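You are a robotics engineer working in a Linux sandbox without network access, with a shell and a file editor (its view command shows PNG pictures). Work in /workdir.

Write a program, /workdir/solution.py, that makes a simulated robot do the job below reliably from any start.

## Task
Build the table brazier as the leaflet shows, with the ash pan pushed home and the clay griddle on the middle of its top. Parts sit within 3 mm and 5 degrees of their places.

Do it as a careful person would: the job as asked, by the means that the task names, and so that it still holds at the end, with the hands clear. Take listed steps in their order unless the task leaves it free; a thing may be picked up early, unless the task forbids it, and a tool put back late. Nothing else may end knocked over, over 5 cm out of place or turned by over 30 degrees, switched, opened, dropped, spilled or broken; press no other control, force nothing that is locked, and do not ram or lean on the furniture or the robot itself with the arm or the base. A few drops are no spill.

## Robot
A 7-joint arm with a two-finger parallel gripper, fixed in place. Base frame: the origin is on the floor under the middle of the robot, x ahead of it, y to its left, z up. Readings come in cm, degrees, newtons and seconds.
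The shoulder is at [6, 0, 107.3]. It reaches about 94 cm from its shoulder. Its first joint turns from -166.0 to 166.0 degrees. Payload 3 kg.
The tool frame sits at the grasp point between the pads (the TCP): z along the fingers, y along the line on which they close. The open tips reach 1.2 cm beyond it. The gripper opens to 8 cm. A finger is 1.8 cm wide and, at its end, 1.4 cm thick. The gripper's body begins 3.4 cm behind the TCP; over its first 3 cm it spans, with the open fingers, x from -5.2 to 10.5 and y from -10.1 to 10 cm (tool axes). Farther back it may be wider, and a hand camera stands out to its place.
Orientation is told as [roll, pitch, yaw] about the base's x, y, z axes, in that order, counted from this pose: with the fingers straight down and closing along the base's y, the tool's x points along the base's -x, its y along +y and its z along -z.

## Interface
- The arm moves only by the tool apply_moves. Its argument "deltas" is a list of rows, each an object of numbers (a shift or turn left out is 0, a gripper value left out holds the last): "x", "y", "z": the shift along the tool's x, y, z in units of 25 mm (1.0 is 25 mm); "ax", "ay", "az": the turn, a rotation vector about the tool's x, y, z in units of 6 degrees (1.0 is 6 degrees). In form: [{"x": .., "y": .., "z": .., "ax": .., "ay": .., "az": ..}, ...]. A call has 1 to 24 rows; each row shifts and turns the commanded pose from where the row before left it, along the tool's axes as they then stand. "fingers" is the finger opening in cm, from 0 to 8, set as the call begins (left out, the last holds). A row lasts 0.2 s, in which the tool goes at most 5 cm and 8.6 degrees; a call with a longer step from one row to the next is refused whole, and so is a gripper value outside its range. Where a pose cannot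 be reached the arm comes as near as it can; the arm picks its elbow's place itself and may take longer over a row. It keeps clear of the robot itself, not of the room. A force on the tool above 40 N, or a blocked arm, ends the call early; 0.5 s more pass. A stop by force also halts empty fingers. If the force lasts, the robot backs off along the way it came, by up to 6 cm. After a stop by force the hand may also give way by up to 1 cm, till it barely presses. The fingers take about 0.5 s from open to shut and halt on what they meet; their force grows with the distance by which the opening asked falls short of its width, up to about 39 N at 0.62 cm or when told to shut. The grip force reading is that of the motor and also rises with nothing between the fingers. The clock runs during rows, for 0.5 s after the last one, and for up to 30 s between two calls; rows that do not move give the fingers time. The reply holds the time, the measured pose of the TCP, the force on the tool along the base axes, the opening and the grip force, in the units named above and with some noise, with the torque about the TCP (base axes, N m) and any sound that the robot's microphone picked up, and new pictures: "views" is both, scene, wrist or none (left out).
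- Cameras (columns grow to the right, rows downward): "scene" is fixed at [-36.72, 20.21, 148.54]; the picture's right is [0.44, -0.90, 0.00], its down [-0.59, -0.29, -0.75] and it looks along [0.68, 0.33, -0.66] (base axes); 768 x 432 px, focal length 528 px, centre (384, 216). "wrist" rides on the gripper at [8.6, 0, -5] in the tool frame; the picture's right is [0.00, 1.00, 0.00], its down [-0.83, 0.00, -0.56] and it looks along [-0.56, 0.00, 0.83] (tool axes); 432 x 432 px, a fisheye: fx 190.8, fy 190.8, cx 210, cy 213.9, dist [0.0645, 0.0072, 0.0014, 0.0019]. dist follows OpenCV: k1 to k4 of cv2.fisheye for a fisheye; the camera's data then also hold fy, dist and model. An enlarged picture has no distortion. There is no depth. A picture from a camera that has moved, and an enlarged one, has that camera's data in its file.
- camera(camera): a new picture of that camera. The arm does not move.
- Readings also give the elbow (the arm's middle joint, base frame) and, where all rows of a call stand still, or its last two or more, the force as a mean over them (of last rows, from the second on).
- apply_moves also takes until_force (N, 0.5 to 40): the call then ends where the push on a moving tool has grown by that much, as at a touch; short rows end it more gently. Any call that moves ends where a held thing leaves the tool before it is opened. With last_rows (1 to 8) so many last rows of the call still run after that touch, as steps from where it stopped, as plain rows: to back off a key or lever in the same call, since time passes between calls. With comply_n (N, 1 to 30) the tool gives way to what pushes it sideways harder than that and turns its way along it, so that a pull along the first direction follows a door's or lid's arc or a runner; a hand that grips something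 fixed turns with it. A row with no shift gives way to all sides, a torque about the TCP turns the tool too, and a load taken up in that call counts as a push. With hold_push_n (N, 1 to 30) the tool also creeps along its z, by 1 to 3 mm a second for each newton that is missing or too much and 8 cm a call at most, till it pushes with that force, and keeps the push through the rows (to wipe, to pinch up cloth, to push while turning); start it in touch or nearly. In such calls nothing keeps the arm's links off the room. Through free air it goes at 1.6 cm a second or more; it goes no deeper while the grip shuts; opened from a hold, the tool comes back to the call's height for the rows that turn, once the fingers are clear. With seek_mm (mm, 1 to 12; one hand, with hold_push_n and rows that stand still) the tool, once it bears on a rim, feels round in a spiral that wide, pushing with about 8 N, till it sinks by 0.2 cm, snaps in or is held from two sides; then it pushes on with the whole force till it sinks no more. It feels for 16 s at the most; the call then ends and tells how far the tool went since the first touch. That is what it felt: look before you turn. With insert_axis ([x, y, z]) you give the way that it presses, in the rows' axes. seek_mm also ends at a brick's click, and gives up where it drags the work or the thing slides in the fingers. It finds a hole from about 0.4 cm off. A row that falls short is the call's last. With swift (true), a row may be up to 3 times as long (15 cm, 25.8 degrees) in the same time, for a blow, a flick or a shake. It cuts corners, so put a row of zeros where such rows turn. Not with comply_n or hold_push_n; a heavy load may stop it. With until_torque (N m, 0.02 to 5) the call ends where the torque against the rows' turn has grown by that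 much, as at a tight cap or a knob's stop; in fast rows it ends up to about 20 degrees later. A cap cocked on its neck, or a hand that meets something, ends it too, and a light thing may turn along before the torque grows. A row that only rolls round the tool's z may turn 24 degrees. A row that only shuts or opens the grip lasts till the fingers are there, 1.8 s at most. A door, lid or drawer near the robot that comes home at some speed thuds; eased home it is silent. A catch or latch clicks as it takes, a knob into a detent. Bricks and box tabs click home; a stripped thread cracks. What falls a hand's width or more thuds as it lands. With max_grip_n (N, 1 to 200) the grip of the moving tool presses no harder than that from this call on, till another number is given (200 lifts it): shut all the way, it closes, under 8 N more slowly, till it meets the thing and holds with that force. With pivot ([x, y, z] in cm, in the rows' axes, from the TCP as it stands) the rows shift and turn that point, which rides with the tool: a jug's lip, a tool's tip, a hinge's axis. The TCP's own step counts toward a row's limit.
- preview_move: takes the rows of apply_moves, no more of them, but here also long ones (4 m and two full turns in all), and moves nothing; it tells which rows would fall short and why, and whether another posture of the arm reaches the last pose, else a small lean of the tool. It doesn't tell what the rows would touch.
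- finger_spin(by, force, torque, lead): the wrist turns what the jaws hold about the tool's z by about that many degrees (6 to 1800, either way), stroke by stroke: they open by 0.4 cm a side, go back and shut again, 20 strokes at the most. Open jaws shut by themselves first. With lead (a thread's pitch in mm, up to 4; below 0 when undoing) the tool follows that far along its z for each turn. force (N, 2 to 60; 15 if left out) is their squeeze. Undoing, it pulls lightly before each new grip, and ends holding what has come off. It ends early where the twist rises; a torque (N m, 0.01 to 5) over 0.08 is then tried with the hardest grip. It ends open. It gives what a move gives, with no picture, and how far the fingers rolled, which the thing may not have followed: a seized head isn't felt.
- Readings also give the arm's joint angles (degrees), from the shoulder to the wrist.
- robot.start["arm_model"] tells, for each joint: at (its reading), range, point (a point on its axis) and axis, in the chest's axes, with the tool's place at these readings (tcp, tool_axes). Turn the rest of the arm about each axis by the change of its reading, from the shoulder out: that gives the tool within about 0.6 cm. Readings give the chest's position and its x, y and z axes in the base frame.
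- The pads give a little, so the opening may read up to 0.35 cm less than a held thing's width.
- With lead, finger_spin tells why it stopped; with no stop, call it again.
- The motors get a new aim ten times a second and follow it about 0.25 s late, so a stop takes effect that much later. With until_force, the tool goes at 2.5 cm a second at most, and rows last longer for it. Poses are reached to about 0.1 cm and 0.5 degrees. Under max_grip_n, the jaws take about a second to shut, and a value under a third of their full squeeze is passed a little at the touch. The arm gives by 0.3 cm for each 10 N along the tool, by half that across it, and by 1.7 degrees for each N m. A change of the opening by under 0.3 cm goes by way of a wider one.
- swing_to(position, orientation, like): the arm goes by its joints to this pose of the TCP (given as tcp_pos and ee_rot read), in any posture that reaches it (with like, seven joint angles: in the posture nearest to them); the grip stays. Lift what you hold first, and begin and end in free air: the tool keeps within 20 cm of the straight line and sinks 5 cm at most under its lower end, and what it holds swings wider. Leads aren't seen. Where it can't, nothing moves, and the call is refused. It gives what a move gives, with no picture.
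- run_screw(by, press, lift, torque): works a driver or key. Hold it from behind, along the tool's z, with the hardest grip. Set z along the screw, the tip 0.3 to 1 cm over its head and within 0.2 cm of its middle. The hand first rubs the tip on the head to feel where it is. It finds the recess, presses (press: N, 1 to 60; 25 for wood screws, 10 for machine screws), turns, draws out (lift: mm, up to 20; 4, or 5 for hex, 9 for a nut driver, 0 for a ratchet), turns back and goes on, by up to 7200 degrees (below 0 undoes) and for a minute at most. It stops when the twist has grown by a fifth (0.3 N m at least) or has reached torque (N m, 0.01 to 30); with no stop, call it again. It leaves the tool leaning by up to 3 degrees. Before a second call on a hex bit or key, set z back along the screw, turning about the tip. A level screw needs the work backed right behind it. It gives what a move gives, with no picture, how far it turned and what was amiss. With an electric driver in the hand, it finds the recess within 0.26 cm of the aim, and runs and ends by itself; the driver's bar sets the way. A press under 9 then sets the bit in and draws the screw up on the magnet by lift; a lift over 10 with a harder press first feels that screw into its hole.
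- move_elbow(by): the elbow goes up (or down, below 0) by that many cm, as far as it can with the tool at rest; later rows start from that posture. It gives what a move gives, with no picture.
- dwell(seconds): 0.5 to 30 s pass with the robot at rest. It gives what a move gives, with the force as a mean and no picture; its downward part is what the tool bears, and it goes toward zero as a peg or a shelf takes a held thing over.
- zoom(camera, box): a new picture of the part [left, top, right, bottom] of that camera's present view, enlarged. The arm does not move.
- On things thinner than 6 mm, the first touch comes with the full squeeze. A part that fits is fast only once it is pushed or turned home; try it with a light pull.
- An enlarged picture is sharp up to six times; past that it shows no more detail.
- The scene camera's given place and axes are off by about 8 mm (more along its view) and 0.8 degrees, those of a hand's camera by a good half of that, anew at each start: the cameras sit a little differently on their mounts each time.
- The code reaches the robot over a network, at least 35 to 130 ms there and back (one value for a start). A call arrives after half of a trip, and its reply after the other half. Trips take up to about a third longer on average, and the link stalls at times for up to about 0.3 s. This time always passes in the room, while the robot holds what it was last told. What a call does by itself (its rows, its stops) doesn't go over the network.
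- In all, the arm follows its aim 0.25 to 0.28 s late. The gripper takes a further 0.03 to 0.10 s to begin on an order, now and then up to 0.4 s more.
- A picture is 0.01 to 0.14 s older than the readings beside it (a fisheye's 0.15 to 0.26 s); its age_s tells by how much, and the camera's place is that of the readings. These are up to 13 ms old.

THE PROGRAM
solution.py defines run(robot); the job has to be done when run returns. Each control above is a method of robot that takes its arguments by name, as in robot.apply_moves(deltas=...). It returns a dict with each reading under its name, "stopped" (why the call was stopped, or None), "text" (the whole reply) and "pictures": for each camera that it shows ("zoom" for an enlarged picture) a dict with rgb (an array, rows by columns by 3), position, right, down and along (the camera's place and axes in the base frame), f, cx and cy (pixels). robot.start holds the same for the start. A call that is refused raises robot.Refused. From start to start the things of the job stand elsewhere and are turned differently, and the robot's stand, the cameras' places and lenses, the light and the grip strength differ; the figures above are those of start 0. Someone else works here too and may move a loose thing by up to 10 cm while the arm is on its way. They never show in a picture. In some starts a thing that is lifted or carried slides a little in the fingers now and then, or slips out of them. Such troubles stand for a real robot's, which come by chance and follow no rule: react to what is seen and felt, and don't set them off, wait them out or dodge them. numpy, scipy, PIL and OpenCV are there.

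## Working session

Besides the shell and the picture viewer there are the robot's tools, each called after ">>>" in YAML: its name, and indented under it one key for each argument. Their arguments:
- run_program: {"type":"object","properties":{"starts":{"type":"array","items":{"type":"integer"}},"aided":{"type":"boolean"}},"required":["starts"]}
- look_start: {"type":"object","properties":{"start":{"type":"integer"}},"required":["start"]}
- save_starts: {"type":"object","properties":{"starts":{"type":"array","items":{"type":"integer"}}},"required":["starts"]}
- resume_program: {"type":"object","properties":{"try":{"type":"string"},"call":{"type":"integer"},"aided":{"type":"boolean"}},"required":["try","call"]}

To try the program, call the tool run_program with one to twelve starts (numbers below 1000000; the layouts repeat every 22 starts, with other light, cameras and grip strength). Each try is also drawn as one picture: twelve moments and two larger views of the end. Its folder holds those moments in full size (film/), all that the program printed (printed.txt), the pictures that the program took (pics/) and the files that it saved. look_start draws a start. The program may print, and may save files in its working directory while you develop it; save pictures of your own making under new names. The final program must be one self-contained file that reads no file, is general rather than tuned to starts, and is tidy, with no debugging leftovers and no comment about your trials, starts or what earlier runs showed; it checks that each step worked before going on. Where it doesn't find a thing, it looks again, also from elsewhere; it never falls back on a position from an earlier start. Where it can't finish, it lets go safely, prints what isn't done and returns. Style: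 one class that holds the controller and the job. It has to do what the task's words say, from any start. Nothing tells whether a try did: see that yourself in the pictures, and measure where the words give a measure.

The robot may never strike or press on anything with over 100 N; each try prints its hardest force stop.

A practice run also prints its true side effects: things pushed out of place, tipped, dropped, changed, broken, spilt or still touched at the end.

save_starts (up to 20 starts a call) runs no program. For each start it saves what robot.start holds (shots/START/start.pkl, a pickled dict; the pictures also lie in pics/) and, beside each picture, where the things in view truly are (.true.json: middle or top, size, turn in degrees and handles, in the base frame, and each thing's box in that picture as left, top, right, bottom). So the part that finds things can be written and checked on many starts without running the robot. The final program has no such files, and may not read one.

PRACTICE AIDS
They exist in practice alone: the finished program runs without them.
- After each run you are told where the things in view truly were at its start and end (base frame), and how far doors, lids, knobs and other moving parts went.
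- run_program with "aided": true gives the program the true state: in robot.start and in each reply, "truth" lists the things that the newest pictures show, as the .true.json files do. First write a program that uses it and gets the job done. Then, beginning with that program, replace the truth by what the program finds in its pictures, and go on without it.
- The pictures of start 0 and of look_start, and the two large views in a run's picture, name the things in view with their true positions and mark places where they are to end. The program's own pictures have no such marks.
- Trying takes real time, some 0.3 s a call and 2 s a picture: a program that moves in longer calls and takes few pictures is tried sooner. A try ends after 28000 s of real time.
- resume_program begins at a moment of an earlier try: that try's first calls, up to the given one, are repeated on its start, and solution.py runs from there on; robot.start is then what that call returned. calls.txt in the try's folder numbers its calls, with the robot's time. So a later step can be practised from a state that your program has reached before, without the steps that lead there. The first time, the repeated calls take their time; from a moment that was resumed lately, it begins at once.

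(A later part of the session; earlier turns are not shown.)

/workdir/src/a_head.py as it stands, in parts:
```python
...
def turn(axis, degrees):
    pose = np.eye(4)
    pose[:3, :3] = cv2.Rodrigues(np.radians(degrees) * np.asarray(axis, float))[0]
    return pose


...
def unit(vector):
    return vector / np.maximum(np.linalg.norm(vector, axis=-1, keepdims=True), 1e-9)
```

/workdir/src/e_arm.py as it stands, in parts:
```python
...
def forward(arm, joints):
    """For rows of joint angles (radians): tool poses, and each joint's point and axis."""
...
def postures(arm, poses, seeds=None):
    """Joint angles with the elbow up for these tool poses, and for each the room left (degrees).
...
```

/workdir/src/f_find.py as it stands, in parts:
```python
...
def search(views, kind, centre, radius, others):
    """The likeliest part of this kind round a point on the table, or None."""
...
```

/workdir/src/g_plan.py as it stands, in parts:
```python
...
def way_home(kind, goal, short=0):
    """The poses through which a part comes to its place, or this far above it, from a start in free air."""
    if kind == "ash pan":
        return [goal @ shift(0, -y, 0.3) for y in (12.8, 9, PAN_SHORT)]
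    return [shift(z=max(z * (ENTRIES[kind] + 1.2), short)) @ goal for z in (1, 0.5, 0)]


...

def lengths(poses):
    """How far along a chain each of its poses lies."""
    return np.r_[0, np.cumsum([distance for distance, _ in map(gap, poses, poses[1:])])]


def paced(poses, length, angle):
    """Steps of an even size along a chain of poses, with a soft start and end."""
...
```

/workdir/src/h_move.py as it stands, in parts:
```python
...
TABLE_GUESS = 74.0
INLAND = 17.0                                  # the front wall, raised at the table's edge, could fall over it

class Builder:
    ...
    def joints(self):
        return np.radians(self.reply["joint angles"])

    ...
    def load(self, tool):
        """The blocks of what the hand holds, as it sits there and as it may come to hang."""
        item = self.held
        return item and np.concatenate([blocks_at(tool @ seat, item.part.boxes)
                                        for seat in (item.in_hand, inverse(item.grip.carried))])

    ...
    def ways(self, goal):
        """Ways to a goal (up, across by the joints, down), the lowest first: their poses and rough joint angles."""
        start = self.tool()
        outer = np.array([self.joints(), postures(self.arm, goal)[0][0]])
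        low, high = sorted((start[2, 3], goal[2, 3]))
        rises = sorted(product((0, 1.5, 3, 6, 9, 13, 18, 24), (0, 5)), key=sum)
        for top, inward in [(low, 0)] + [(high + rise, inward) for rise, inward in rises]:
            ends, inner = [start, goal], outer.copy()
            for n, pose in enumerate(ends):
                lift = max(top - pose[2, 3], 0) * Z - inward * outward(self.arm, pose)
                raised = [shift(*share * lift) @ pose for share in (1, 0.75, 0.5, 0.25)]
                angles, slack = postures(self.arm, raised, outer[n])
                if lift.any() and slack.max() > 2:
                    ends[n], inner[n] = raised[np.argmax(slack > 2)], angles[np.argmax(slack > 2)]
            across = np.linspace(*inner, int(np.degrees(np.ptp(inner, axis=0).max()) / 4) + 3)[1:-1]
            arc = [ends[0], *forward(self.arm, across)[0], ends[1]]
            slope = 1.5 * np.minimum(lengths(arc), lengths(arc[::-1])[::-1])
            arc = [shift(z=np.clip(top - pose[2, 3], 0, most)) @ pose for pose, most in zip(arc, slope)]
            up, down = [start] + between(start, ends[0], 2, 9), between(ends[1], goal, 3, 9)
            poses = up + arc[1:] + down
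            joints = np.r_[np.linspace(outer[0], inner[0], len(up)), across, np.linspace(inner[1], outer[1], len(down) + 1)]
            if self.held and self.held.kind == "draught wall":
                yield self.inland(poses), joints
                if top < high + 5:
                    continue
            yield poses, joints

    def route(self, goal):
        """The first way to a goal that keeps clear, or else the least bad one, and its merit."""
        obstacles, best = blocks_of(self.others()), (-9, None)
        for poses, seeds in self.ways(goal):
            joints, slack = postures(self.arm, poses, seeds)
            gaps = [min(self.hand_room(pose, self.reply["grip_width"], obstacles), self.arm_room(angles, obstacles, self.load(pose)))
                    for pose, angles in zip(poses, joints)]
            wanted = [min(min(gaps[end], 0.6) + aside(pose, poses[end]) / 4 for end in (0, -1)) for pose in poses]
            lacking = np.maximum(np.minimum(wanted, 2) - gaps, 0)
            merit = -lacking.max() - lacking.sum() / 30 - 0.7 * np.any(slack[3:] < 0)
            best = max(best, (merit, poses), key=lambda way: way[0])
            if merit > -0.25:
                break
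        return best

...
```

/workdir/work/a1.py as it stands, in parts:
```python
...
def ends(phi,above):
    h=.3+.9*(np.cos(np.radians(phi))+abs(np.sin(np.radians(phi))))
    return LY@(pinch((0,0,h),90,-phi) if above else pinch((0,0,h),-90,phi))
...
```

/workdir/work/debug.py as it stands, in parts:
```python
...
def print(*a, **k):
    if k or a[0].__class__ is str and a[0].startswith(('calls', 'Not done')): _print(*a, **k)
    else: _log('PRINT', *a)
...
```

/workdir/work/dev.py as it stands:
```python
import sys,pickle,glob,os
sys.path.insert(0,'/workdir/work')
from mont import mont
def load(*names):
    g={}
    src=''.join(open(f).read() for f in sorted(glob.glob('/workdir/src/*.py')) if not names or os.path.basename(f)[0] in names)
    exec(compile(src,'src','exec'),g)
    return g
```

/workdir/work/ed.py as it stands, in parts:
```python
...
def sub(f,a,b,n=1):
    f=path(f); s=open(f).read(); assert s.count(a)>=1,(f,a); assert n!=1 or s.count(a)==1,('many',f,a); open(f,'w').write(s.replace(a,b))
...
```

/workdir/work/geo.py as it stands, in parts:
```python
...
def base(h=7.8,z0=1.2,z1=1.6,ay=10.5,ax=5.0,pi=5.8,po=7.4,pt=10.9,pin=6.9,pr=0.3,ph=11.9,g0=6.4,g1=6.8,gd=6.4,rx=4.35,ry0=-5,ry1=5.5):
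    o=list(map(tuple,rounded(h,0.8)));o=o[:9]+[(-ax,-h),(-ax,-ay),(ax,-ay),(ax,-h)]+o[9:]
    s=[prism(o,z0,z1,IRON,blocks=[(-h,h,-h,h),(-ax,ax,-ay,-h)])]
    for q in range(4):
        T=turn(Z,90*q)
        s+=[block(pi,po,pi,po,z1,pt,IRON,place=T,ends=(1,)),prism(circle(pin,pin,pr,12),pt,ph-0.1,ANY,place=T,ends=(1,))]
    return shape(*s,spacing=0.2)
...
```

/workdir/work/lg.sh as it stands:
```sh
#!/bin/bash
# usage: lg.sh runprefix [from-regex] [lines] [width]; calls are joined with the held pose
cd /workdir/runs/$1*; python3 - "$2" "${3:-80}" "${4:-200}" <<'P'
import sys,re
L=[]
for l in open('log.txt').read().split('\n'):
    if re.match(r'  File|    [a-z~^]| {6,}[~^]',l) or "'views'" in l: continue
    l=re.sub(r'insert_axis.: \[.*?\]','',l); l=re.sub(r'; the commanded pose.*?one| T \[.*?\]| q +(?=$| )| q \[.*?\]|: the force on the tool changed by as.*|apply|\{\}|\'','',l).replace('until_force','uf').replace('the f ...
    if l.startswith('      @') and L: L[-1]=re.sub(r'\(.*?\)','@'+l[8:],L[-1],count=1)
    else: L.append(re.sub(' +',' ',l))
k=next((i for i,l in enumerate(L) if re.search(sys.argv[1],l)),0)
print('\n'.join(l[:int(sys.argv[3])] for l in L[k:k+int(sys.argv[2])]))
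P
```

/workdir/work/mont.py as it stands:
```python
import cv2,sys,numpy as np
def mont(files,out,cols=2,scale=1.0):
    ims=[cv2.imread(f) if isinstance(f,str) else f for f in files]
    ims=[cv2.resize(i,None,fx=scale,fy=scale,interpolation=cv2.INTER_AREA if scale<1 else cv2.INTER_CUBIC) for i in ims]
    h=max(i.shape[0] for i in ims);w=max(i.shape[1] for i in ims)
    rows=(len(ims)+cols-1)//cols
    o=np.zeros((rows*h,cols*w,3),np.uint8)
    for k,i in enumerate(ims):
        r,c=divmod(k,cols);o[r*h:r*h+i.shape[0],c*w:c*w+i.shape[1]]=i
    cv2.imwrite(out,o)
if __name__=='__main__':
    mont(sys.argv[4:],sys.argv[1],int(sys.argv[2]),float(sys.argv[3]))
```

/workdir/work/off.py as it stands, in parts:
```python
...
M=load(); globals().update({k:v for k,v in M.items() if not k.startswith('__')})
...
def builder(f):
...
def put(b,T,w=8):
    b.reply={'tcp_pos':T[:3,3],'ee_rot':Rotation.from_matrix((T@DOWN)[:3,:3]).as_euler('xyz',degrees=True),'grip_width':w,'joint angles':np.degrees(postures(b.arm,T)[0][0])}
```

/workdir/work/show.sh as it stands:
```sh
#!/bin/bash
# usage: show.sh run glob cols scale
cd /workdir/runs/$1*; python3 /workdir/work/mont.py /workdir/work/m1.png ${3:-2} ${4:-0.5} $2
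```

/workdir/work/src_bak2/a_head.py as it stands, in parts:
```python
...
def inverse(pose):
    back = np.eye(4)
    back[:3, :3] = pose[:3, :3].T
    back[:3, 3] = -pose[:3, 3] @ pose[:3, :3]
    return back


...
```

```bash
cd /workdir/work; cat > hs2.py <<'P'
import glob,re,sys
out=[]
for f in sorted(glob.glob('/workdir/runs/*/log.txt')):
    name=f.split('/')[3]
    if name[:3] not in sys.argv[1:]: continue
    L=open(f).read().split('\n')
    for i,l in enumerate(L):
        if l.startswith('TAKE') and 'open 6.8' in l:
            s=[];t0=None;g=0
            for x in L[i+1:]:
                if x.startswith(('TAKE','ROUND','INSTALL')): break
                m=re.search(r'#(\d+) t([\d.]+).* w ([\d.]+) ([\d.]+)',x)
                if m and "'fingers': 0.0" in x and not t0: t0=float(m[2]); g=float(m[4])
                if m: t=float(m[2]); w=m[3]
                if x.startswith('SIGHT'):
                    v=[float(a) for a in re.search(r'from grip \((.*?)\)',x)[1].replace('|','').split()]
                    s.append('%.0fs[%.2f %.2f %.0f w%s]'%(t-t0,v[0],v[2],v[4],w))
                if x.startswith('RAISE'): s.append('%.0fs %s'%(t-(t0 or t),'SLIP' if 'slipped' in x else x[9:40])); break
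            out.append((g,name[:3]+'_'+name[9:],re.search(r'\| \S+ (\S+ \S+)\)',l)[1],' '.join(s[:4])))
for o in sorted(out): print(*o)
P
python3 hs2.py 041 046; cat xhand.py; ls /workdir/runs | cut -c1-3 | uniq -c | tail -8
```

```text
0 041_404 60.0 90.0 0s take the hand met something on 
0 046_310 60.0 90.0 0s take the hand met something on 
20.1 046_207 60.0 90.0 7s[0.06 -0.07 -1 w5.27] 14s[-0.27 0.04 -8 w5.27]
21.1 046_301 60.0 90.0 7s[-0.33 0.26 6 w5.2] 13s[-0.37 0.69 -1 w5.13]
21.5 046_301 80.7 90.0 4s[-0.05 0.03 2 w5.27] 8s[-0.08 0.05 3 w5.27]
21.8 041_400 60.0 90.0 4s SLIP
21.9 041_400 60.0 90.0 4s[-0.40 0.15 11 w5.18] 11s[-0.30 0.04 12 w5.18]
22.1 041_400 60.0 90.0 4s[-0.00 0.01 13 w5.21] 13s[-0.19 0.18 12 w5.21]
22.1 046_400 60.0 90.0 7s[-0.28 0.17 11 w5.17] 13s SLIP
22.2 046_400 60.0 90.0 8s[-0.09 0.10 -5 w5.26] 17s[-0.18 0.19 -5 w5.26]
22.3 041_400 60.0 90.0 3s SLIP
22.5 041_400 60.0 90.0 4s[-0.22 0.27 9 w5.17] 8s SLIP
23.1 046_111 60.0 90.0 6s[0.01 0.12 1 w5.17] 18s[-0.16 0.14 10 w5.17]
23.5 041_408 60.0 90.0 4s[-0.35 0.25 8 w5.2] 18s[-0.31 0.17 10 w5.2]
23.8 046_404 60.0 90.0 4s SLIP
23.8 046_404 60.0 90.0 4s SLIP
23.9 046_404 60.0 90.0 3s SLIP
24.0 041_404 60.0 90.0 2s SLIP
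24.0 046_108 60.0 90.0 7s[-0.18 0.26 9 w5.22] 14s[-0.25 0.32 9 w5.22]
24.0 046_404 60.0 90.0 3s SLIP
24.0 046_408 60.0 90.0 6s[0.06 0.03 -2 w5.18] 12s SLIP
24.2 041_404 60.0 90.0 4s[-0.24 1.31 -0 w5.2] 13s SLIP
24.2 046_108 60.0 90.0 6s[-0.17 0.01 -2 w5.23] 12s[-0.31 0.10 -3 w5.23]
24.5 046_404 60.0 90.0 3s SLIP
25.9 046_104 60.0 90.0 6s[0.18 0.22 -6 w5.13] 15s[0.14 0.24 -6 w5.13]
26.2 046_303 60.0 90.0 7s[-0.21 0.17 -4 w5.22] 18s[-0.40 0.25 4 w5.22]
26.6 046_411 60.0 90.0 7s[0.02 0.31 -4 w5.16] 13s[-0.08 0.36 -4 w5.16]
27.1 041_411 60.0 90.0 4s[0.18 0.81 12 w5.07] 11s[0.10 1.11 -4 w5.07] 22s SLIP
27.7 041_405 60.0 90.0 4s[-0.00 0.05 -9 w5.25] 12s[0.00 0.04 -9 w5.25]
29.8 041_403 60.0 90.0 4s[-0.16 0.26 9 w5.22] 14s[-0.02 0.62 2 w5.08] 28s[0.03 0.74 -8 w5.11] 43s[-0.03 0.88 -15 w5.11]
31.7 041_402 60.0 90.0 4s[-0.25 0.22 12 w5.21] 18s[-0.26 0.21 14 w5.19]
31.9 041_402 60.0 90.0 4s[0.28 -0.19 -4 w5.22] 10s[0.05 0.02 -4 w5.22]
33.2 041_406 60.0 90.0 4s[-0.06 0.09 -2 w5.22] 18s[-0.24 0.11 6 w5.21]
34.7 041_407 60.0 90.0 4s[0.57 0.20 -36 w5.23] 13s[0.61 0.18 -36 w5.23]
38.3 041_410 60.0 90.0 4s[0.41 0.17 -17 w5.18] 13s[0.11 0.15 0 w5.14]
40.3 041_401 60.0 90.0 4s[0.29 0.10 -20 w5.18] 14s[0.19 0.10 -18 w5.18]
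# tilt, steep, off, air
VARIANTS = [(0, 60, 0.15, 0.15), (8, 60, 0.15, 0.15), (16, 60, 0.0, 0.15), (24, 60, 0.15, 0.15), (32, 60, 0.0, 0.15), (0, 45, 0.15, 0.15), (16, 45, 0.15, 0.15), (32, 45, 0.15, 0.15), (-8, 60, 0.15, 0.15), (0, 60, 0.0, 0.15), (16, 60, 0.15, 0.15), (8, 60, 0.0, 0.15), (0, 60, 0.15, 0.15)]
def EXPERIMENT(b):
    place = WALL_PLACES['left']
    for n, v in enumerate(VARIANTS):
        try:
            if b.dropped: b.find_again()
            it = b.choose('handle wall')
            views = b.locate(it, place)
            if not (lies(it) and it.pose[2, 1] > 0.5): _log('NOT LYING'); return
            gs = [by_the_handle(it, yaw, *v) for yaw in (90, -90)]
            b.attempts = []
            m = b.holds(it, [it.pose], gs)[0]
            _log('VARIANT', n, v, m.round(1))
            if m.max() < -0.1: continue
            g = gs[int(np.argmax(m))]
            if n == 0: home = it.pose
            p0 = it.pose
            b.take(it, g, views)
            top = b.tool()
            axis = it.pose[:3, 0]
            at = shift(*top[:3, 3])
            up = turn(axis, slant(it.pose[:3, 2]) - 13)
            if slant((up @ it.pose)[:3, 2]) > 20: up = inverse(up)
            b.glide(shift(z=2) @ at @ up @ inverse(at) @ top, 1.0, until_force=6)
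            b.rest(15)
            b.sight(over_base=False)
            b.glide(top, 1.0)
            back = shift(*(home - p0)[:2, 3])
            b.send(paced([b.tool()] + [back @ p0 @ p for p in g.rise[::-1][:-2]], 0.5, 3), until_force=5)
            b.held = None
            b.rest(3, fingers=6.8); b.step(5 * Z)
            it.pose = back @ p0
        except RuntimeError as e:
            _log('PRINT', e); b.recover()
      1 039
      1 040
     12 041
      1 042
      1 043
      1 044
      1 045
     12 046
```

```bash
cd /workdir/work; ./show.sh 046_start408 'd015*.jpg' 1 1; ls /workdir/runs/046_start408/pics | head -80 | tr '\n' ' '
```

```text
000_scene.json 000_scene.png 000_wrist.json 000_wrist.png 002_wrist.json 002_wrist.png 005_wrist.json 005_wrist.png 006_zoom.json 006_zoom.png 008_wrist.json 008_wrist.png 009_zoom.json 009_zoom.png 012_wrist.json 012_wrist.png 013_zoom.json 013_zoom.png 015_wrist.json 015_wrist.png 016_zoom.json 016_zoom.png 019_wrist.json 019_wrist.png 021_wrist.json 021_wrist.png 024_wrist.json 024_wrist.png 027_wrist.json 027_wrist.png 028_zoom.json 028_zoom.png 031_wrist.json 031_wrist.png 032_zoom.json 032_zoom.png 040_wrist.json 040_wrist.png 041_zoom.json 041_zoom.png 042_zoom.json 042_zoom.png 057_wrist.json 057_wrist.png 058_zoom.json 058_zoom.png 061_wrist.json 061_wrist.png 062_zoom.json 062_zoom.png 065_wrist.json 065_wrist.png 066_zoom.json 066_zoom.png 074_wrist.json 074_wrist.png 075_zoom.json 075_zoom.png 076_zoom.json 076_zoom.png 093_wrist.json 093_wrist.png 094_zoom.json 094_zoom.png 096_wrist.json 096_wrist.png 098_zoom.json 098_zoom.png 100_wrist.json 100_wrist.png 101_zoom.json 101_zoom.png 110_wrist.json 110_wrist.png 111_zoom.json 111_zoom.png 113_wrist.json 113_wrist.png 114_zoom.json 114_zoom.png 
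```

```bash
cd /workdir/work; cp -r ../src src_bak8; cat off.py; cat e25.py; cat ed.py; cat /workdir/src/f_find.py
```

```text
import sys,glob,pickle,time,re,numpy as np
from dev import load
M=load(); globals().update({k:v for k,v in M.items() if not k.startswith('__')})
START=pickle.load(open('/workdir/shots/0/start.pkl','rb'))
def rel(D): return '(%.2f %.2f %.2f | %.1f %.1f %.1f)' % (*D[:3, 3], *Rotation.from_matrix(D[:3, :3]).as_euler('xyz', degrees=True))
def builder(f):
    d=pickle.load(open(glob.glob(f)[0],'rb')); views,st=d if isinstance(d,tuple) else ([],d)
    views=[Record(**dict(v,rgb=v['rgb'].astype(np.float32))) for v in views]
    b=Builder(Record(start=START)); vars(b).update(st['rest']); b.lenses=st['lenses']; b.bias=np.eye(4)
    b.things=[Record(part=(FALLEN if t.get('fallen') else SHAPES)[t['kind']], **{k:(Record(**v) if isinstance(v,dict) else v) for k,v in t.items()}) for t in st['things']]
    for t in b.things: t.fallen=getattr(t,'fallen',False)
    b.base=b.things[0]; b.table.pose=st.get('table',b.base.pose@shift(y=-18.9)); b.held=next((t for t,h in zip(b.things,st['held']) if h),None)
    for k,p in STEPS[:len(b.done)]: b.base.part=joined(b.base.part,SHAPES[k],p)
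    if views: put(b,views[0].hand[0],5.15)
    return b,views
def put(b,T,w=8):
    b.reply={'tcp_pos':T[:3,3],'ee_rot':Rotation.from_matrix((T@DOWN)[:3,:3]).as_euler('xyz',degrees=True),'grip_width':w,'joint angles':np.degrees(postures(b.arm,T)[0][0])}
from off import *
# e25.py RUN/stateN.pkl : what the planner would do
for f in sys.argv[1:]:
    b,views=builder('/workdir/runs/'+f); B=inverse(b.base.pose); log=[]
    if not views: put(b,b.base.pose@shift(0,0,25)@DOWN)
    kind,place=STEPS[len(b.done)]
    it=b.choose(kind); print(f,[(rel(B@t.pose),int(b.cover(t,t.pose)),t is it) for t in b.things if t.kind==kind])
    class Stop(Exception): pass
    def take(item,grip,views):
        log.append('TAKE %s open %.1f scoop %.0f short %.1f cost %.2f merit %.1f'%(rel(grip.carried@DOWN),grip.opening,gap(grip.pose,grip.carried)[1],grip.short,grip.cost,b.holds(item,[item.pose],[grip])[0,0]))
        if not grip.feel: raise Stop
    def slide(item,press,off,views): log.append('SLIDE %s %s at %s'%((B[:3,:3]@off).round(1),'shove'*(press.way is not None),rel(B@press.pose@DOWN))); item.pose=shift(*off)@item.pose
    def put_down(pose): log.append('PUT '+rel(B@pose)); it.pose=pose
    b.take,b.slide,b.put_down=take,slide,put_down; t=time.time()
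    try:
        for _ in range(3): b.advance(it,place,[])
    except Stop: pass
    except RuntimeError as e: log.append(str(e))
    print('   %.0fs'%(time.time()-t),*log,flush=True)
import glob
def path(f): return f if '/' in f else glob.glob('/workdir/src/'+f+'*')[0]
def sub(f,a,b,n=1):
    f=path(f); s=open(f).read(); assert s.count(a)>=1,(f,a); assert n!=1 or s.count(a)==1,('many',f,a); open(f,'w').write(s.replace(a,b))
def cut(f,a,b,new):
    f=path(f); s=open(f).read(); i=s.index(a); j=s.index(b,i+1) if b else len(s); open(f,'w').write(s[:i]+new+s[j:])


# ---------------------------------------------------------------- finding the parts

ROUGH, FINE = (1.5, 1.1, 0.8, 0.6, 0.4, 0.3, 0.2), (0.5, 0.4, 0.3, 0.2, 0.15, 0.1, 0.07, 0.05)
FLAT, IN_SLOT, PROPPED = (3, 3, 0.01, 0, 0, 20), (3, 2, 0.01, 0.4, 0, 10), (3, 3, 1, 10, 8, 20)
BUILT_IN, ANYHOW = (0.3, 0.3, 0.3, 1.5, 1.5, 3), (2, 2, 2, 15, 15, 15)
SLOT = np.array([[(-7.5, -0.8, -0.1), (7.5, 0.8, 1.4)]])
NEXT_SLOTS = [shift(x) for x in (0, -1.5, 1.5)]      # the grate looks much the same one slot on
IN_RACK = shift(z=RACK_FLOOR)
HANDLE_ON_TOP = shift(0, 4.35, 2.43) @ turn(X, 105)
SURE = {"base": 0.6, "ash pan": 0.33, "pot frame": 0.5, "griddle": 0.5, "grate": 0.5}
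RESTS = {"base": [(np.eye(4), 360)], "ash pan": [(shift(y=-4.65), 360)], "grate": [(np.eye(4), 180)],
         "pot frame": [(np.eye(4), 90)], "griddle": [(np.eye(4), 180)], "draught wall": [(IN_RACK, 180)],
         "handle wall": [(HANDLE_ON_TOP, 360)]}


def thing(kind, pose, fallen=False, placed=False):
    return Record(kind=kind, part=(FALLEN if fallen else SHAPES)[kind], pose=pose, fallen=fallen, placed=placed)


def become(item, other):
    item.part, item.pose, item.placed, item.fallen = other.part, other.pose, other.placed, other.fallen


def middle(item):
    return carry(item.pose, (item.part.boxes.min((0, 1)) + item.part.boxes.max((0, 1))) / 2)


def points_of(item):
    return carry(item.pose, item.part.points)


def lies(item):
    return item.kind.endswith("wall") and slant(item.pose[:3, 2]) > 30


def lies_flat(item):
    return abs(item.pose[2, 1]) > 0.9


def screens_of(things, *left_out):
    return [(other.pose, other.part.boxes) for other in things if all(other is not item for item in left_out)]


def settled(views, item, reaches, screens):
    """The item as it fits the views best, resting as it does now, with its share of matched outline."""
    result = thing(item.kind, item.pose, item.fallen, item.placed)
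    part, freedom, pivot = result.part, FLAT, shift(*middle(item))
    if item.placed or item.fallen:
        freedom = ANYHOW if item.fallen else BUILT_IN
    elif lies(item):
        freedom, pivot = PROPPED, item.pose @ shift(z=WALL_HEIGHT / 2) @ turn(X, -90)
    elif item.kind.endswith("wall"):
        part, freedom, pivot = cornered(part), IN_SLOT, item.pose
        screens = screens + [(item.pose, SLOT)]
    result.pose, _ = fit(views, part, item.pose, freedom, reaches, screens, pivot)
    share, result.count = support(views, result.part, result.pose, screens)
    tint = tinted(views, result.part, result.pose, screens)
    if item.kind == "pierced wall" and (item.fallen or item.placed):      # it mirrors what is round it
        share, tint = 0.7 * share + 0.3 * support(views, VENTS, result.pose, screens)[0], tint + 0.25
    result.score = share * result.count / (result.count + 15) * ramp(tint, 0, 0.7)
    return result


def convincing(item):
    """The score above which a fit is believed."""
    if item.placed:
        return 0.33
    return 0.58 if item.fallen and item.kind == "pierced wall" else SURE.get(item.kind, 0.42)


def rocked(views, item, screens):
    """The fit of a fallen item, tipped this way and that about its edges till it gets no better."""
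    size = np.ptp(item.part.boxes, axis=(0, 1))
    sides = np.eye(3)[np.argsort(size)[1:]]
    while item.fallen and item.score < 0.75:
        centre = carry(inverse(item.pose), middle(item))
        edges = [(shift(*centre + end * size * across), along) for along, across in (sides, sides[::-1]) for end in (0.5, -0.5)]
        guesses = [item.pose @ edge @ turn(along, angle) @ inverse(edge) for edge, along in edges for angle in (10, -10, 22, -22)]
        best = max((settled(views, thing(item.kind, guess, True), ROUGH[2:] + FINE[4:6], screens) for guess in guesses),
                   key=lambda fitted: fitted.score)
        if best.score < item.score + 0.02:
            break
        item = best
    return item


def in_fingers(views, item, pads, screens):
    """The pose of a held item, which may have turned about the pads or slid between them."""
    edge_on = item.grip.width < 0.5
    part = cornered(item.part) if edge_on else item.part
    down = unit(pads[:3, :3] @ (pads[2, :3] * (-1, 0, -1)))
    near, far = ([view for view in views if view.name == name] for name in ("wrist", "scene"))
    clues = [(near, part, True), (far, item.part, not edge_on)] + [(far, VENTS, False)] * (item.kind == "pierced wall")

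    def attempt(guess, reaches, seen=views):
        pose, _ = fit(seen, part, guess, item.grip.play, reaches, screens, pads)
        away, turned = np.linalg.norm(carry(pose @ inverse(item.pose), pads[:3, 3]) - pads[:3, 3]), gap(pose, item.pose)[1]
        shares, counts = np.transpose([support(group, marks, pose, screens, evenly) for group, marks, evenly in clues])
        change = away / 8 + turned / 50
        doubt = min(change, 0.08) + change / 6 + edge_on * np.clip(turned - 1, 0, 2) / 25
        return np.average(shares, weights=np.minimum(counts, 60) + 1) - doubt / (1 + edge_on * (counts[1] > 60)), pose

    tried = [attempt(item.pose, reaches) for reaches in (FINE, FINE[3:], FINE[5:])]
    if max(score for score, _ in tried) < 0.78:
        moves = list(product((0,), (0,), (0, 3, -3, 6, -6, 10, -10, 15, -15, 22, -22, 30, -30)))
        moves += product((0.7, 1.4, 2.1, 2.8), (0,), (0, 7, -7, 16, -16))
        facing = far if edge_on and support(far, item.part, item.pose, screens)[1] > 60 else []
        if facing:
            moves += product((0, 1.2), (1, -1), (0, 8, -8, 18, -18))
        guesses = [shift(*slid * down + side * np.cross(down, pads[:3, 1])) @ pads @ turn(Y, angle) @ inverse(pads) @ item.pose
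                   for slid, side, angle in moves]
        rough = [attempt(guess, (0.8, 0.6, 0.4, 0.3, 0.15, 0.08), facing or views) for guess in guesses]
        rough.sort(key=lambda fitted: -fitted[0])
        tried += [attempt(pose, reaches) for _, pose in rough[:3] for reaches in (FINE, FINE[4:])]
    return max(tried, key=lambda fitted: fitted[0])[1]


def true_up(view, base, screens):
    """Corrects the place of a view's camera by the base, whose pose is known. Tells whether that went well."""
    start, best = view.camera, (0, view.camera)
    for pitch, yaw in sorted(product(np.arange(-2, 2.1, 0.5), repeat=2), key=np.linalg.norm):
        view.camera = start @ turn(X, pitch) @ turn(Y, yaw)
        view.camera = view.camera @ fit([view], base.part, base.pose, np.zeros(6), ROUGH[1:] + FINE[4:], screens,
                                        lens_freedom=(0.5, 0.5, 1, 1, 1, 0.7))[1]
        share, count = support([view], base.part, base.pose, screens)
        if count > 60 and share > best[0]:
            best = share, view.camera
        if best[0] > 0.78:
            break
    share, view.camera = best
    return share > 0.5


def twins(item):
    """Poses in which a part looks nearly as it does in this one."""
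    if item.kind == "griddle":
        moves = [turn(Z, angle) for angle in range(0, 180, 12)]
    elif item.kind == "base":
        moves = QUARTERS
    elif item.kind == "grate":
        moves = [quarter @ slot for quarter in QUARTERS[:2] for slot in NEXT_SLOTS]
    elif item.kind.endswith("wall") and item.fallen:
        moves = [shift(z=WALL_HEIGHT / 2) @ turn(axis, 180) @ shift(z=-WALL_HEIGHT / 2) for axis in (0 * X, X, Y, Z)]
    elif item.kind == "handle wall" and lies(item):
        about = shift(*middle(item))
        return [about @ quarter @ inverse(about) @ item.pose for quarter in QUARTERS]
    elif item.kind == "handle wall":
        moves = QUARTERS[::2]
    elif item.kind == "ash pan":
        moves = [np.eye(4), shift(y=12) @ turn(Z, 180)]
    else:
        moves = QUARTERS[:1]
    return [item.pose @ move for move in moves]


def nearest(views, point, count):
    """The views that show a point best."""
    def remoteness(view):
        local = carry(inverse(view.camera), point)
        return np.linalg.norm(local) + 100 * (not in_picture(view, local, project(view, local), 25) or local[1] > 0.3 * local[2])
    return sorted(views, key=remoteness)[:count]


def overlaps(item, others):
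    """Does the item take up room that another thing has?"""
    blocks = blocks_at(item.pose, item.part.boxes)
    return any(np.linalg.norm(middle(other) - middle(item)) < 1.5
               or clearance(blocks, blocks_at(other.pose, other.part.boxes)) < -0.7
               for other in others if "rack" not in (item.kind, other.kind))


def best_of(views, kind, guesses, others, fallen=False):
    """The best of the fits that begin at these guesses, or None."""
    screens = screens_of(others)

    def ranked(poses, reaches):
        items = [thing(kind, pose, fallen) for pose in poses]
        items = [settled(nearest(views, middle(item), 4), item, reaches, screens) for item in items]
        return sorted((item for item in items if fallen and item.score > 0.72 or not overlaps(item, others)),
                      key=lambda item: -item.score)

    first = ranked(guesses, ROUGH)[:4 if fallen else 2]
    if first and first[0].score < 0.7:
        first += [rocked(nearest(views, middle(item), 4), item, screens) for item in first if fallen]
    second = ranked([pose for item in first for pose in twins(item)], ROUGH[1:] + FINE[4:6])
    return second[0] if second else None


def table_edge(views, base, screens):
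    """The table, found by its front edge, which runs along before the base."""
    part = SHAPES["table"]
    poses = [fit(views, part, base.pose @ turn(Z, yaw) @ shift(y=y), (0, 2, 0, 0, 0, 5), ROUGH + FINE[4:], screens)[0]
             for y in np.arange(-29, -10, 2.5) for yaw in (0, -7, 7)]
    return thing("table", max(poses, key=lambda pose: np.prod(support(views, part, pose, screens))))


def search(views, kind, centre, radius, others):
    """The likeliest part of this kind round a point on the table, or None."""
    wide = [view for view in views if view.dist is not None]
    screens = screens_of([other for other in others if other.kind != "rack"])
    guesses = [pose for rest, period in RESTS.get(kind, ())
               for pose in likely_poses(wide, SHAPES[kind], rest, np.arange(0, period, 10), centre, radius, screens)]
    racked = [other for other in others if other.kind.endswith("wall") and not lies(other) and not other.placed]
    for wall in racked[:1]:
        level = shift(*wall.pose[:3, 3]) @ turn(Z, heading(wall.pose[:3, 0]))
        for half in QUARTERS[::2]:
            if kind == "rack":
                guesses += [level @ half @ shift(0, -slot, -RACK_FLOOR) for slot in RACK_SLOTS]
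            elif kind.endswith("wall"):
                guesses += [level @ shift(y=y) @ half for y in np.arange(-12, 12.1, 1.2) if abs(y) > 2]
    if kind.endswith("wall"):
        guesses += [rack.pose @ shift(0, slot, RACK_FLOOR) @ half for rack in others if rack.kind == "rack"
                    for slot in RACK_SLOTS for half in QUARTERS[::2]]
    if kind == "base":
        guesses += [pose @ turn(Z, angle) for pose in guesses[:3] for angle in range(10, 90, 10)]
    return best_of(views, kind, guesses, others)


def leaning_poses(others):
    """Poses in which a wall stands in the rack or leans on one that does."""
    poses = [rack.pose @ shift(0, slot, RACK_FLOOR) for rack in others if rack.kind == "rack" for slot in RACK_SLOTS]
    for wall in (other for other in others if other.kind.endswith("wall") and not lies(other)):
        for half, foot, away in product(QUARTERS[::2], (0, RACK_TOP - RACK_FLOOR), np.arange(1.5, 8.6, 1)):
            angle = max(np.arctan2(away, WALL_HEIGHT - foot), np.arcsin(away / WALL_HEIGHT))
            poses.append(wall.pose @ half @ shift(0, away + 2 * SHEET, foot) @ turn(X, np.degrees(angle)))
    return poses


def vented_poses(view, count=3):
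    """Poses of the pierced wall that go with the likeliest double rows of spots in a view."""
    grey = view.rgb.mean(-1)
    ring = np.array([np.roll(grey, step, (0, 1)) for step in np.round(circle(0, 0, 3.7, 12)).astype(int)])
    contrast = np.abs(cv2.GaussianBlur(grey, (0, 0), 0.7) - np.median(ring, 0)) - 1.5 * ring.std(0)
    spots = np.argwhere((contrast == cv2.dilate(contrast, np.ones((5, 5)))) & (contrast > 4))[:, ::-1]
    spots = spots[np.linalg.norm(spots - (view.cx, view.cy), axis=1) < 1.05 * view.f]
    if len(spots) < 8:
        return []
    lens = np.array([(view.f, 0, view.cx), (0, view.f, view.cy), (0, 0, 1)])
    rays = cv2.fisheye.undistortPoints(spots[None].astype(float), lens, np.array(view.dist))[0]
    tree = KDTree(rays)
    near = tree.query(rays, 7)[1]
    origin, along, up = np.array([(rays[n[0]], rays[a] - rays[n[0]], rays[b] - rays[n[0]])
                                  for n in near for a in n[1:] for b in n[1:] if a != b]).transpose(1, 0, 2)[:, :, None]
    columns, rows = np.tile(np.arange(-3, 4), 2)[:, None], np.repeat((0, 1), 7)[:, None]
    misses, partners = tree.query(origin + columns * along + rows * up)
    hits = ramp(misses / np.minimum(*np.linalg.norm([along, up], axis=3)), 0.5, 0.1)
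    hits *= np.abs(np.sum(unit(along) * unit(up), 2)) < 0.85
    poses = []
    for n in np.argsort(-hits.sum(1))[:count]:
        if hits[n].sum() > 7:
            _, turns, shifts, _ = cv2.solvePnPGeneric(HOLES[hits[n] > 0], rays[partners[n, hits[n] > 0]], np.eye(3), None,
                                                      flags=cv2.SOLVEPNP_IPPE)
            poses += [view.camera @ nudge(np.r_[offset[:, 0], angles[:, 0]]) for angles, offset in zip(turns, shifts)]
    return [pose @ flip for pose in poses if np.isfinite(pose).all() for flip in (np.eye(4), shift(z=12.5) @ turn(X, 180))]


def search_fallen(views, kind, centre, radius, others):
    """The likeliest part of this kind round a point, however it lies there, or None."""
    part = FALLEN[kind]
    tint = GREY if part.tints[0] == METAL else part.tints[0]
    kin = {BLUE: (BLUE,), RED: (RED, CLAY), CLAY: (RED, CLAY)}.get(tint, (ANY, IRON, METAL, PAPER))
    alike = [(other.pose, other.part.boxes[np.isin(other.part.box_owners, other.part.owners[np.isin(other.part.tints, kin)])])
             for other in others if other.kind != "rack"]
    wide = [view for view in views if view.dist is not None]
    guesses = tumbled_poses(wide, part, UPRIGHT if kind.endswith("wall") else np.eye(4), tint, centre, radius,
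                            screens_of(others), alike)
    if kind.endswith("wall"):
        guesses += leaning_poses(others)
    if kind == "pierced wall":
        guesses += [pose for view in wide for pose in vented_poses(view) if -3 < pose[2, 3] - centre[2] < 25]
    return best_of(views, kind, guesses, others, fallen=True)
```

```bash
cd /workdir/work; python3 - <<'P'
from ed import *
sub('g','''def lengths(poses):''','''def steadied(poses):
    """The poses, turned so that their lean changes evenly from the first one's to the last one's."""
    axes = np.cross(unit(np.linspace(poses[0][2, :3], poses[-1][2, :3], len(poses))), [pose[2, :3] for pose in poses])
    return [pose @ turn(unit(axis), np.degrees(np.arcsin(np.linalg.norm(axis)))) for pose, axis in zip(poses, axes)]


def lengths(poses):''')
sub('h','''            arc = [ends[0], *forward(self.arm, across)[0], ends[1]]
''','''            arc = [ends[0], *forward(self.arm, across)[0], ends[1]]
            if self.held and STEADY:
                arc = steadied(arc)
''')
sub('h','INLAND = 17.0','STEADY = True\nINLAND = 17.0')
P
cat > e30.py <<'P'
from off import *
import collections
for f in sorted(glob.glob('/workdir/runs/0[34][15468]_*/d*_sight_*.pkl')):
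    v,st=pickle.load(open(f,'rb'))
    if len(v)!=1 or not re.search(sys.argv[1],f): continue
    b,views=builder(f); it=b.held
    if not hasattr(it.grip,'place') or not hasattr(it.grip,'rise'): 
        if not hasattr(it.grip,'place'): continue
    put(b,views[0].hand[0],it.grip.width)
    goal=way_home(it.kind,b.base.pose@it.grip.place)[0]@it.grip.hang@inverse(it.in_hand)
    out=[]
    for s in (False,True):
        M['STEADY']=s
        m,poses=b.route(goal)
        ups=np.array([p[2,:3] for p in poses]); lin=unit(np.linspace(ups[0],ups[-1],50))
        dev=np.degrees(np.arccos(np.clip((ups@lin.T).max(1),-1,1))).max()
        J=[b.joints()];sl=[]
        for p in paced(poses,2.5,6):
            j,s_=postures(b.arm,p,J[-1]); J.append(j[0]); sl.append(s_[0])
        out.append('m%.1f dev%2.0f slack%3.0f step%3.0f end%3.0f top%.0f'%(m,dev,min(sl),np.degrees(np.abs(np.diff(J,axis=0)).max()),np.degrees(np.abs(J[-1]-postures(b.arm,goal)[0][0]).max()),max(p[2,3] for p in poses)-74))
    print(f.split('/')[3][:3]+f.split('/')[3][9:],it.kind[:5],*out,sep=' | ',flush=True)
P
timeout 550 python3 e30.py handle
```

```text
034100 | handl | m-1.2 dev36 slack  1 step 11 end  0 top21 | m-2.0 dev 1 slack -1 step 47 end198 top21
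034102 | handl | m-0.0 dev32 slack  4 step 10 end  0 top21 | m-0.0 dev 1 slack  3 step 41 end  0 top22
034103 | handl | m-0.0 dev 2 slack 48 step  4 end  0 top22 | m-0.0 dev 1 slack 48 step  4 end  0 top22
034104 | handl | m-0.0 dev13 slack 44 step  3 end  0 top21 | m-0.1 dev 0 slack 44 step  4 end  0 top21
034105 | handl | m-0.1 dev17 slack 42 step  4 end  0 top21 | m-0.2 dev 0 slack 42 step  5 end  0 top21
034107 | handl | m-0.0 dev 9 slack 35 step  3 end  0 top21 | m-0.1 dev 0 slack 35 step  4 end  0 top21
034108 | handl | m-0.0 dev10 slack 54 step  4 end  0 top21 | m-0.1 dev 0 slack 54 step  6 end  0 top21
034108 | handl | m-0.0 dev 5 slack 38 step  3 end  0 top22 | m-0.0 dev 0 slack 38 step  4 end  0 top22
034109 | handl | m-0.0 dev35 slack 44 step  3 end  0 top22 | m-0.0 dev 1 slack 35 step  6 end  0 top22
034110 | handl | m-0.2 dev18 slack 41 step  4 end  0 top21 | m-0.2 dev 0 slack 33 step  5 end  0 top21
034111 | handl | m-0.1 dev21 slack 35 step  4 end  0 top22 | m-0.1 dev 0 slack 35 step  5 end  0 top22
035112 | handl | m-0.0 dev18 slack 42 step  3 end  0 top22 | m-0.0 dev 0 slack 41 step  5 end  0 top22
035113 | handl | m-0.0 dev10 slack 42 step  3 end  0 top21 | m-0.0 dev 0 slack 42 step  5 end  0 top21
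035115 | handl | m-0.0 dev18 slack 47 step  3 end  0 top23 | m-0.2 dev 1 slack 47 step  4 end  0 top21
038300 | handl | m-0.0 dev20 slack  3 step 11 end  0 top23 | m-0.0 dev 0 slack  3 step 21 end  0 top23
038301 | handl | m-0.0 dev 6 slack 43 step  3 end  0 top21 | m-0.0 dev 0 slack 43 step  4 end  0 top21
038302 | handl | m-0.0 dev18 slack 44 step  3 end  0 top21 | m-0.0 dev 0 slack 44 step  6 end  0 top21
038303 | handl | m-0.0 dev25 slack 43 step  4 end  0 top23 | m-0.0 dev 0 slack 43 step  6 end  0 top21
038304 | handl | m-1.6 dev38 slack  3 step  7 end  0 top43 | m-1.3 dev 1 slack  3 step 13 end  0 top43
038305 | handl | m-0.0 dev 9 slack 36 step  3 end  0 top21 | m-0.0 dev 0 slack 36 step  4 end  0 top21
038306 | handl | m-0.0 dev18 slack 62 step  4 end  0 top22 | m-0.1 dev 1 slack 62 step  5 end  0 top21
038306 | handl | m-0.0 dev10 slack 38 step  3 end  0 top22 | m-0.0 dev 1 slack 36 step  4 end  0 top21
038307 | handl | m-0.0 dev31 slack 44 step  3 end  0 top22 | m-0.0 dev 1 slack 36 step  6 end  0 top22
038308 | handl | m-0.0 dev17 slack 42 step  4 end  0 top23 | m-0.1 dev 0 slack 42 step  6 end  0 top21
038309 | handl | m-0.0 dev26 slack 35 step  4 end  0 top23 | m-0.0 dev 0 slack 35 step  6 end  0 top22
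038310 | handl | m-0.0 dev14 slack 37 step  4 end  0 top22 | m-0.0 dev 0 slack 36 step  5 end  0 top22
038311 | handl | m-0.0 dev12 slack 35 step  4 end  0 top23 | m-0.0 dev 0 slack 35 step  4 end  0 top23
041400 | handl | m-0.1 dev18 slack 28 step  6 end  0 top21 | m-0.1 dev 0 slack 28 step  9 end  0 top21
041400 | handl | m-0.0 dev16 slack  3 step 10 end  0 top23 | m-0.2 dev 0 slack  4 step 17 end  0 top22
041400 | handl | m-0.0 dev10 slack 18 step 10 end  0 top23 | m-0.0 dev 0 slack 18 step 15 end  0 top21
041401 | handl | m-0.0 dev19 slack 48 step  3 end  0 top22 | m-0.0 dev 1 slack 48 step  4 end  0 top22
041402 | handl | m-0.0 dev18 slack 34 step 10 end  0 top23 | m-0.0 dev 1 slack 34 step 14 end  0 top21
041402 | handl | m-0.0 dev23 slack 15 step  4 end  0 top23 | m-0.0 dev 0 slack 15 step  6 end  0 top23
041403 | handl | m-0.0 dev16 slack 33 step  3 end  0 top22 | m-0.0 dev 0 slack 33 step  5 end  0 top22
041404 | handl | m-0.1 dev13 slack 60 step  5 end  0 top21 | m-0.0 dev 0 slack 54 step  6 end  0 top22
041405 | handl | m-0.0 dev26 slack 22 step  9 end  0 top23 | m-0.0 dev 1 slack 23 step 14 end  0 top21
041406 | handl | m-0.0 dev23 slack  6 step  4 end  0 top23 | m-0.1 dev 0 slack  8 step  6 end  0 top21
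041407 | handl | m-0.0 dev37 slack 17 step  8 end  0 top22 | m-0.0 dev 1 slack 17 step 19 end  0 top22
041408 | handl | m-0.7 dev25 slack  3 step  8 end  0 top44 | m-1.4 dev 0 slack -1 step 11 end  0 top44
041410 | handl | m-0.0 dev28 slack  3 step 10 end  0 top22 | m-0.0 dev 0 slack  3 step 31 end  0 top22
041411 | handl | m-0.0 dev 6 slack 43 step  3 end  0 top22 | m-0.1 dev 0 slack 43 step  4 end  0 top22
046104 | handl | m-0.0 dev14 slack 38 step  3 end  0 top23 | m-0.0 dev 0 slack 37 step  4 end  0 top23
046108 | handl | m-0.0 dev10 slack 52 step  4 end  0 top21 | m-0.2 dev 0 slack 51 step  5 end  0 top21
046108 | handl | m-0.0 dev 4 slack 25 step  4 end  0 top21 | m-0.0 dev 0 slack 25 step  4 end  0 top21
046111 | handl | m-0.2 dev23 slack 35 step  4 end  0 top21 | m-0.2 dev 0 slack 35 step  5 end  0 top21
046207 | handl | m-0.0 dev15 slack 20 step 10 end  0 top22 | m-0.2 dev 0 slack 22 step 22 end  0 top21
046301 | handl | m-0.0 dev 6 slack 21 step  6 end  0 top22 | m-0.0 dev 0 slack 21 step  6 end  0 top22
046301 | handl | m-0.0 dev 0 slack 47 step  5 end  0 top21 | m-0.0 dev 0 slack 47 step  5 end  0 top21
046303 | handl | m-0.2 dev20 slack 34 step  4 end  0 top21 | m-0.2 dev 0 slack 22 step  5 end  0 top21
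046310 | handl | m-0.0 dev 4 slack 54 step  6 end  0 top24 | m-0.1 dev 0 slack 54 step  7 end  0 top22
046400 | handl | m-0.0 dev10 slack 31 step  4 end  0 top21 | m-0.0 dev 0 slack 31 step  5 end  0 top21
046400 | handl | m-0.0 dev23 slack  0 step 20 end  0 top23 | m-0.2 dev 0 slack  7 step 35 end  0 top21
046408 | handl | m-0.0 dev30 slack 21 step  3 end  0 top23 | m-0.2 dev 0 slack 22 step  5 end  0 top21
046411 | handl | m-0.0 dev 8 slack 17 step  6 end  0 top23 | m-0.0 dev 0 slack 19 step  6 end  0 top21
```

```bash
cd /workdir/work; python3 - <<'P'
from ed import *
sub('h','STEADY = True\n','')
sub('h','''            if self.held and STEADY:
                arc = steadied(arc)
''','''            arc = steadied(arc) if steady else arc
''')
sub('h','''        for top, inward in [(low, 0)] + [(high + rise, inward) for rise, inward in rises]:
''','''        heights = [(low, 0)] + [(high + rise, inward) for rise, inward in rises]
        for steady, (top, inward) in product((True, False) if self.held else (False,), heights):
''')
sub('h','''"""Ways to a goal (up, across by the joints, down), the lowest first: their poses and rough joint angles."""''',
'''"""Ways to a goal (up, across by the joints, down) as poses and rough joint angles.

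        The lowest come first, and before all those that do not tip the load to and fro.
        """''')
sub('h','''            merit = -lacking.max() - lacking.sum() / 30 - 0.7 * np.any(slack[3:] < 0)
''','''            strained = np.any(slack[3:] < 0) or np.degrees(np.abs(np.diff(joints, axis=0)).max()) > 45
            merit = -lacking.max() - lacking.sum() / 30 - 0.7 * strained
''')
s=open('e30.py').read().replace("for s in (False,True):","for s in (True,):").replace("print(f.split","if dev>3 or m<-0.25 or np.degrees(np.abs(np.diff(J,axis=0)).max())>25: print(f.split")
open('e30.py','w').write(s)
P
timeout 550 python3 e30.py sight; echo; ./lg.sh 046_start104 'INSTALL ash' 50 200
```

```text
034100 | handl | m-1.2 dev36 slack  1 step 11 end  0 top21
034102 | handl | m-0.0 dev 1 slack  3 step 41 end  0 top22
038304 | handl | m-1.3 dev 1 slack  3 step 13 end  0 top43
041408 | handl | m-0.7 dev25 slack  3 step  8 end  0 top44
041410 | handl | m-0.0 dev 0 slack  3 step 31 end  0 top22
046400 | handl | m-0.2 dev 0 slack  7 step 35 end  0 top21

INSTALL ash pan call 139 cpu 47
ROUND call 139
 #140 t275.6 17 (34.38 -6.30 14.86 | 0.1 -5.1 -48.4) F [0.3, 0.7, -0.9] w 1.37 0.1 
REMEASURE ash pan True (35.70 -11.78 0.08 | -0.0 0.0 6.4) change (0.01 -0.12 -0.00 | 0.0 0.0 -0.9) err [-0. 0.1 -0. ] tilt 0/0 d020_re_ash_pan
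TAKE ash pan (0.00 -1.56 1.70 | 0.0 7.0 90.0) open 3.3 scoop 0 short 0.0
 #143 t282.8 20 {fingers: 3.3} (36.11 -13.29 8.01 | 0.2 7.4 97.1) F [-0.8, 0.8, 0.2] w 3.33 0.0 
REMEASURE ash pan True (35.69 -11.73 0.08 | -0.0 0.0 6.4) change (0.00 0.05 0.00 | 0.0 0.0 0.0) err [0. 0.1 0. ] tilt 0/0 d021_re_ash_pan
 #146 t285.9 3 {uf: 6} (35.95 -13.27 4.17 | -0.1 6.8 96.4) F [-0.1, 0.2, -1.0] w 3.33 0.1
 #147 t287.7 6 {uf: 5} (35.89 -13.26 1.95 | -0.1 6.8 96.4) F [1.2, 0.3, 0.4] w 3.33 0.1
 #148 t289.3 4 {fingers: 0.0} (35.89 -13.26 1.95 | -0.1 6.8 96.4) F [-0.16, -0.07, -0.08] w 1.37 26.4
 #149 t291.1 6 {uf: 15} @(35.66 -11.83 2.99 | -0.2 -0.1 6.4) F [0.6, -0.7, -0.7] w 1.37 25.8
SIGHT ash pan base (0.00 -0.00 0.00 | 0.0 0.0 -0.0) item (35.65 -11.70 2.95 | 0.6 -0.0 6.2) from grip (-0.10 -0.02 0.23 | -0.1 -0.6 0.1) [0.82/88] err [0. 0.1 0. ] tilt 1/0 d022_sight_ash_pan
 #151 t299.1 24 (0.17 -21.04 12.46 | -0.1 7.5 90.4) F [0.0, -0.2, -1.9] w 1.37 25.7 
 #152 t300.5 4 (0.21 -20.95 4.12 | 0.0 7.6 89.9) F [-0.1, 0.7, -0.8] w 1.37 26.3
 BASE (0.00 -0.00 0.00 | 0.0 0.0 -0.0) 0.00/0
SIGHT ash pan base (0.00 -0.00 0.00 | 0.0 0.0 -0.0) item (0.14 -19.44 2.22 | -0.8 0.0 -0.2) from grip (-0.10 -0.01 0.20 | -0.1 0.2 0.0) [0.82/87, 0.86/87, 0.32/73] err [ 0.1 0.1 -0. ] tilt 1/1 d023_si
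 #156 t311.1 1 {uf: 6} @(0.01 -19.49 1.98 | 0.1 0.0 0.3) F [-0.1, 0.3, -1.5] w 1.37 26.0
 #157 t313.7 24 {uf: 5} @(-0.14 -17.42 1.97 | 0.1 0.0 0.3) F [-0.1, 0.6, -1.9] w 1.37 25.9 STOP 9
RAISE in advance the ash pan does not go through the notch
PRINT the ash pan does not go through the notch
 route -1.0 26
 #158 t338.6 24 {uf: 5} (35.47 -13.77 6.87 | 0.0 6.9 96.3) F [0.1, -0.6, -2.2] w 1.37 26.1 
 #159 t339.7 1 {uf: 5} (35.98 -13.41 5.91 | 0.0 6.9 96.3) F [-0.1, 0.3, -1.1] w 1.37 25.6
 #160 t340.5 1 {uf: 6} @(35.66 -11.60 4.08 | -0.1 0.0 6.2) F [0.2, -0.1, -2.1] w 1.37 26.3
 #161 t341.4 1 {uf: 6} @(35.66 -11.62 4.05 | -0.1 0.1 6.2) F [-0.4, -0.3, -1.6] w 1.37 26.2
 #162 t345.2 15 {uf: 4} @(35.62 -11.70 0.02 | 0.5 0.0 6.2) F [-0.9, -0.9, 1.8] w 1.37 25.8 STOP 15
 #163 t346.6 3 {fingers: 3.3} (35.83 -13.33 1.95 | -0.2 6.8 96.3) F [0.05, -0.16, -0.04] w 3.28 0.1
 #164 t349.6 5 {uf: 10} (35.81 -13.27 7.68 | -0.2 6.8 96.3) F [0.1, -0.2, 0.5] w 3.28 0.1
AGAIN call 164
 #165 t352.1 9 (38.31 -4.28 23.32 | 0.3 19.9 42.1) F [-0.8, 0.1, -0.3] w 3.28 0.0 
 #167 t355.9 11 (31.67 -5.25 23.40 | -0.1 -5.1 -28.3) F [0.5, -0.4, -0.2] w 3.28 0.1 
 #169 t361.2 19 (36.72 -10.70 23.35 | 0.1 -4.7 112.1) F [-0.2, 0.7, -1.1] w 3.28 0.1 
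 BASE (-0.12 0.03 0.00 | -0.0 -0.0 -0.0) 0.75/994
REMEASURE rack True (19.18 -7.57 0.07 | -0.0 0.0 10.3) change (0.06 -0.13 -0.00 | 0.0 0.0 0.2) err [ 0. -0.1 -0. ] tilt 0/0 d024_re_rack
REMEASURE grate True (33.95 15.79 0.07 | 0.0 -0.0 157.3) change (0.08 -0.02 -0.00 | -0.0 -0.0 0.1) err [-0.1 0. -0. ] tilt 0/0 d025_re_grate
FOUND ash pan 0.52 (35.78 -11.81 0.07 | -0.0 0.0 6.4) fallen False placed False err [-0.1 -0. 0. ] tilt 0/0 d026_again
ROUND call 170
 #171 t389.5 22 (34.61 -6.43 14.90 | 0.1 -5.0 -48.0) F [0.4, 0.1, -0.1] w 3.28 0.0 
REMEASURE ash pan True (35.74 -11.81 0.07 | -0.0 0.0 6.3) change (-0.04 0.00 -0.00 | 0.0 0.0 -0.2) err [-0.1 -0. -0. ] tilt 0/0 d027_re_ash_pan
TAKE ash pan (-0.00 -1.60 1.60 | 0.0 -0.0 -90.0) open 3.3 scoop 0 short 0.0
 #174 t396.3 6 {fingers: 3.3} (35.94 -13.31 7.63 | -0.1 0.1 -83.9) F [-0.2, 0.4, -0.2] w 3.28 0.1
REMEASURE ash pan True (35.73 -11.79 0.07 | -0.0 0.0 6.3) change (-0.01 0.02 -0.00 | 0.0 0.0 0.1) err [-0.1 0. -0. ] tilt 0/0 d028_re_ash_pan
 #177 t399.4 3 {uf: 6} (35.96 -13.50 4.08 | -0.0 -0.3 -83.7) F [0.0, 0.0, 0.4] w 3.28 0.1
 #178 t401.2 6 {uf: 5} (35.99 -13.29 1.84 | -0.0 -0.3 -83.8) F [-0.6, 0.1, -0.4] w 3.28 0.1
 #179 t402.8 4 {fingers: 0.0} (35.97 -13.28 1.85 | -0.0 -0.3 -83.7) F [-0.1, -0.11, 0.26] w 1.39 26.0
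 #180 t404.6 6 {uf: 15} @(35.74 -11.71 2.92 | -0.2 -0.0 6.3) F [1.0, 0.0, -1.9] w 1.39 25.8
SIGHT ash pan base (0.00 0.00 0.00 | -0.0 0.0 -0.0) item (35.69 -11.81 2.89 | -0.6 -0.2 6.7) from grip (-0.14 -0.04 0.16 | -0.1 -0.1 -0.5) [0.84/139] err [-0.1 0.1 -0. ] tilt 1/0 d029_sight_ash_pan
 #182 t409.7 17 (41.16 1.05 4.96 | 0.3 0.2 -0.5) F [-0.1, 0.5, -1.7] w 1.39 26.1 
 #183 t411.7 7 {uf: 6} @(39.65 0.92 0.44 | 0.2 -0.5 89.9) F [0.0, -0.3, -1.3] w 1.39 26.3 
 #184 t413.9 10 {uf: 4} @(39.74 0.92 0.05 | 0.1 -0.2 90.4) F [-0.5, 0.1, -0.8] w 1.39 25.9 STOP 8
```

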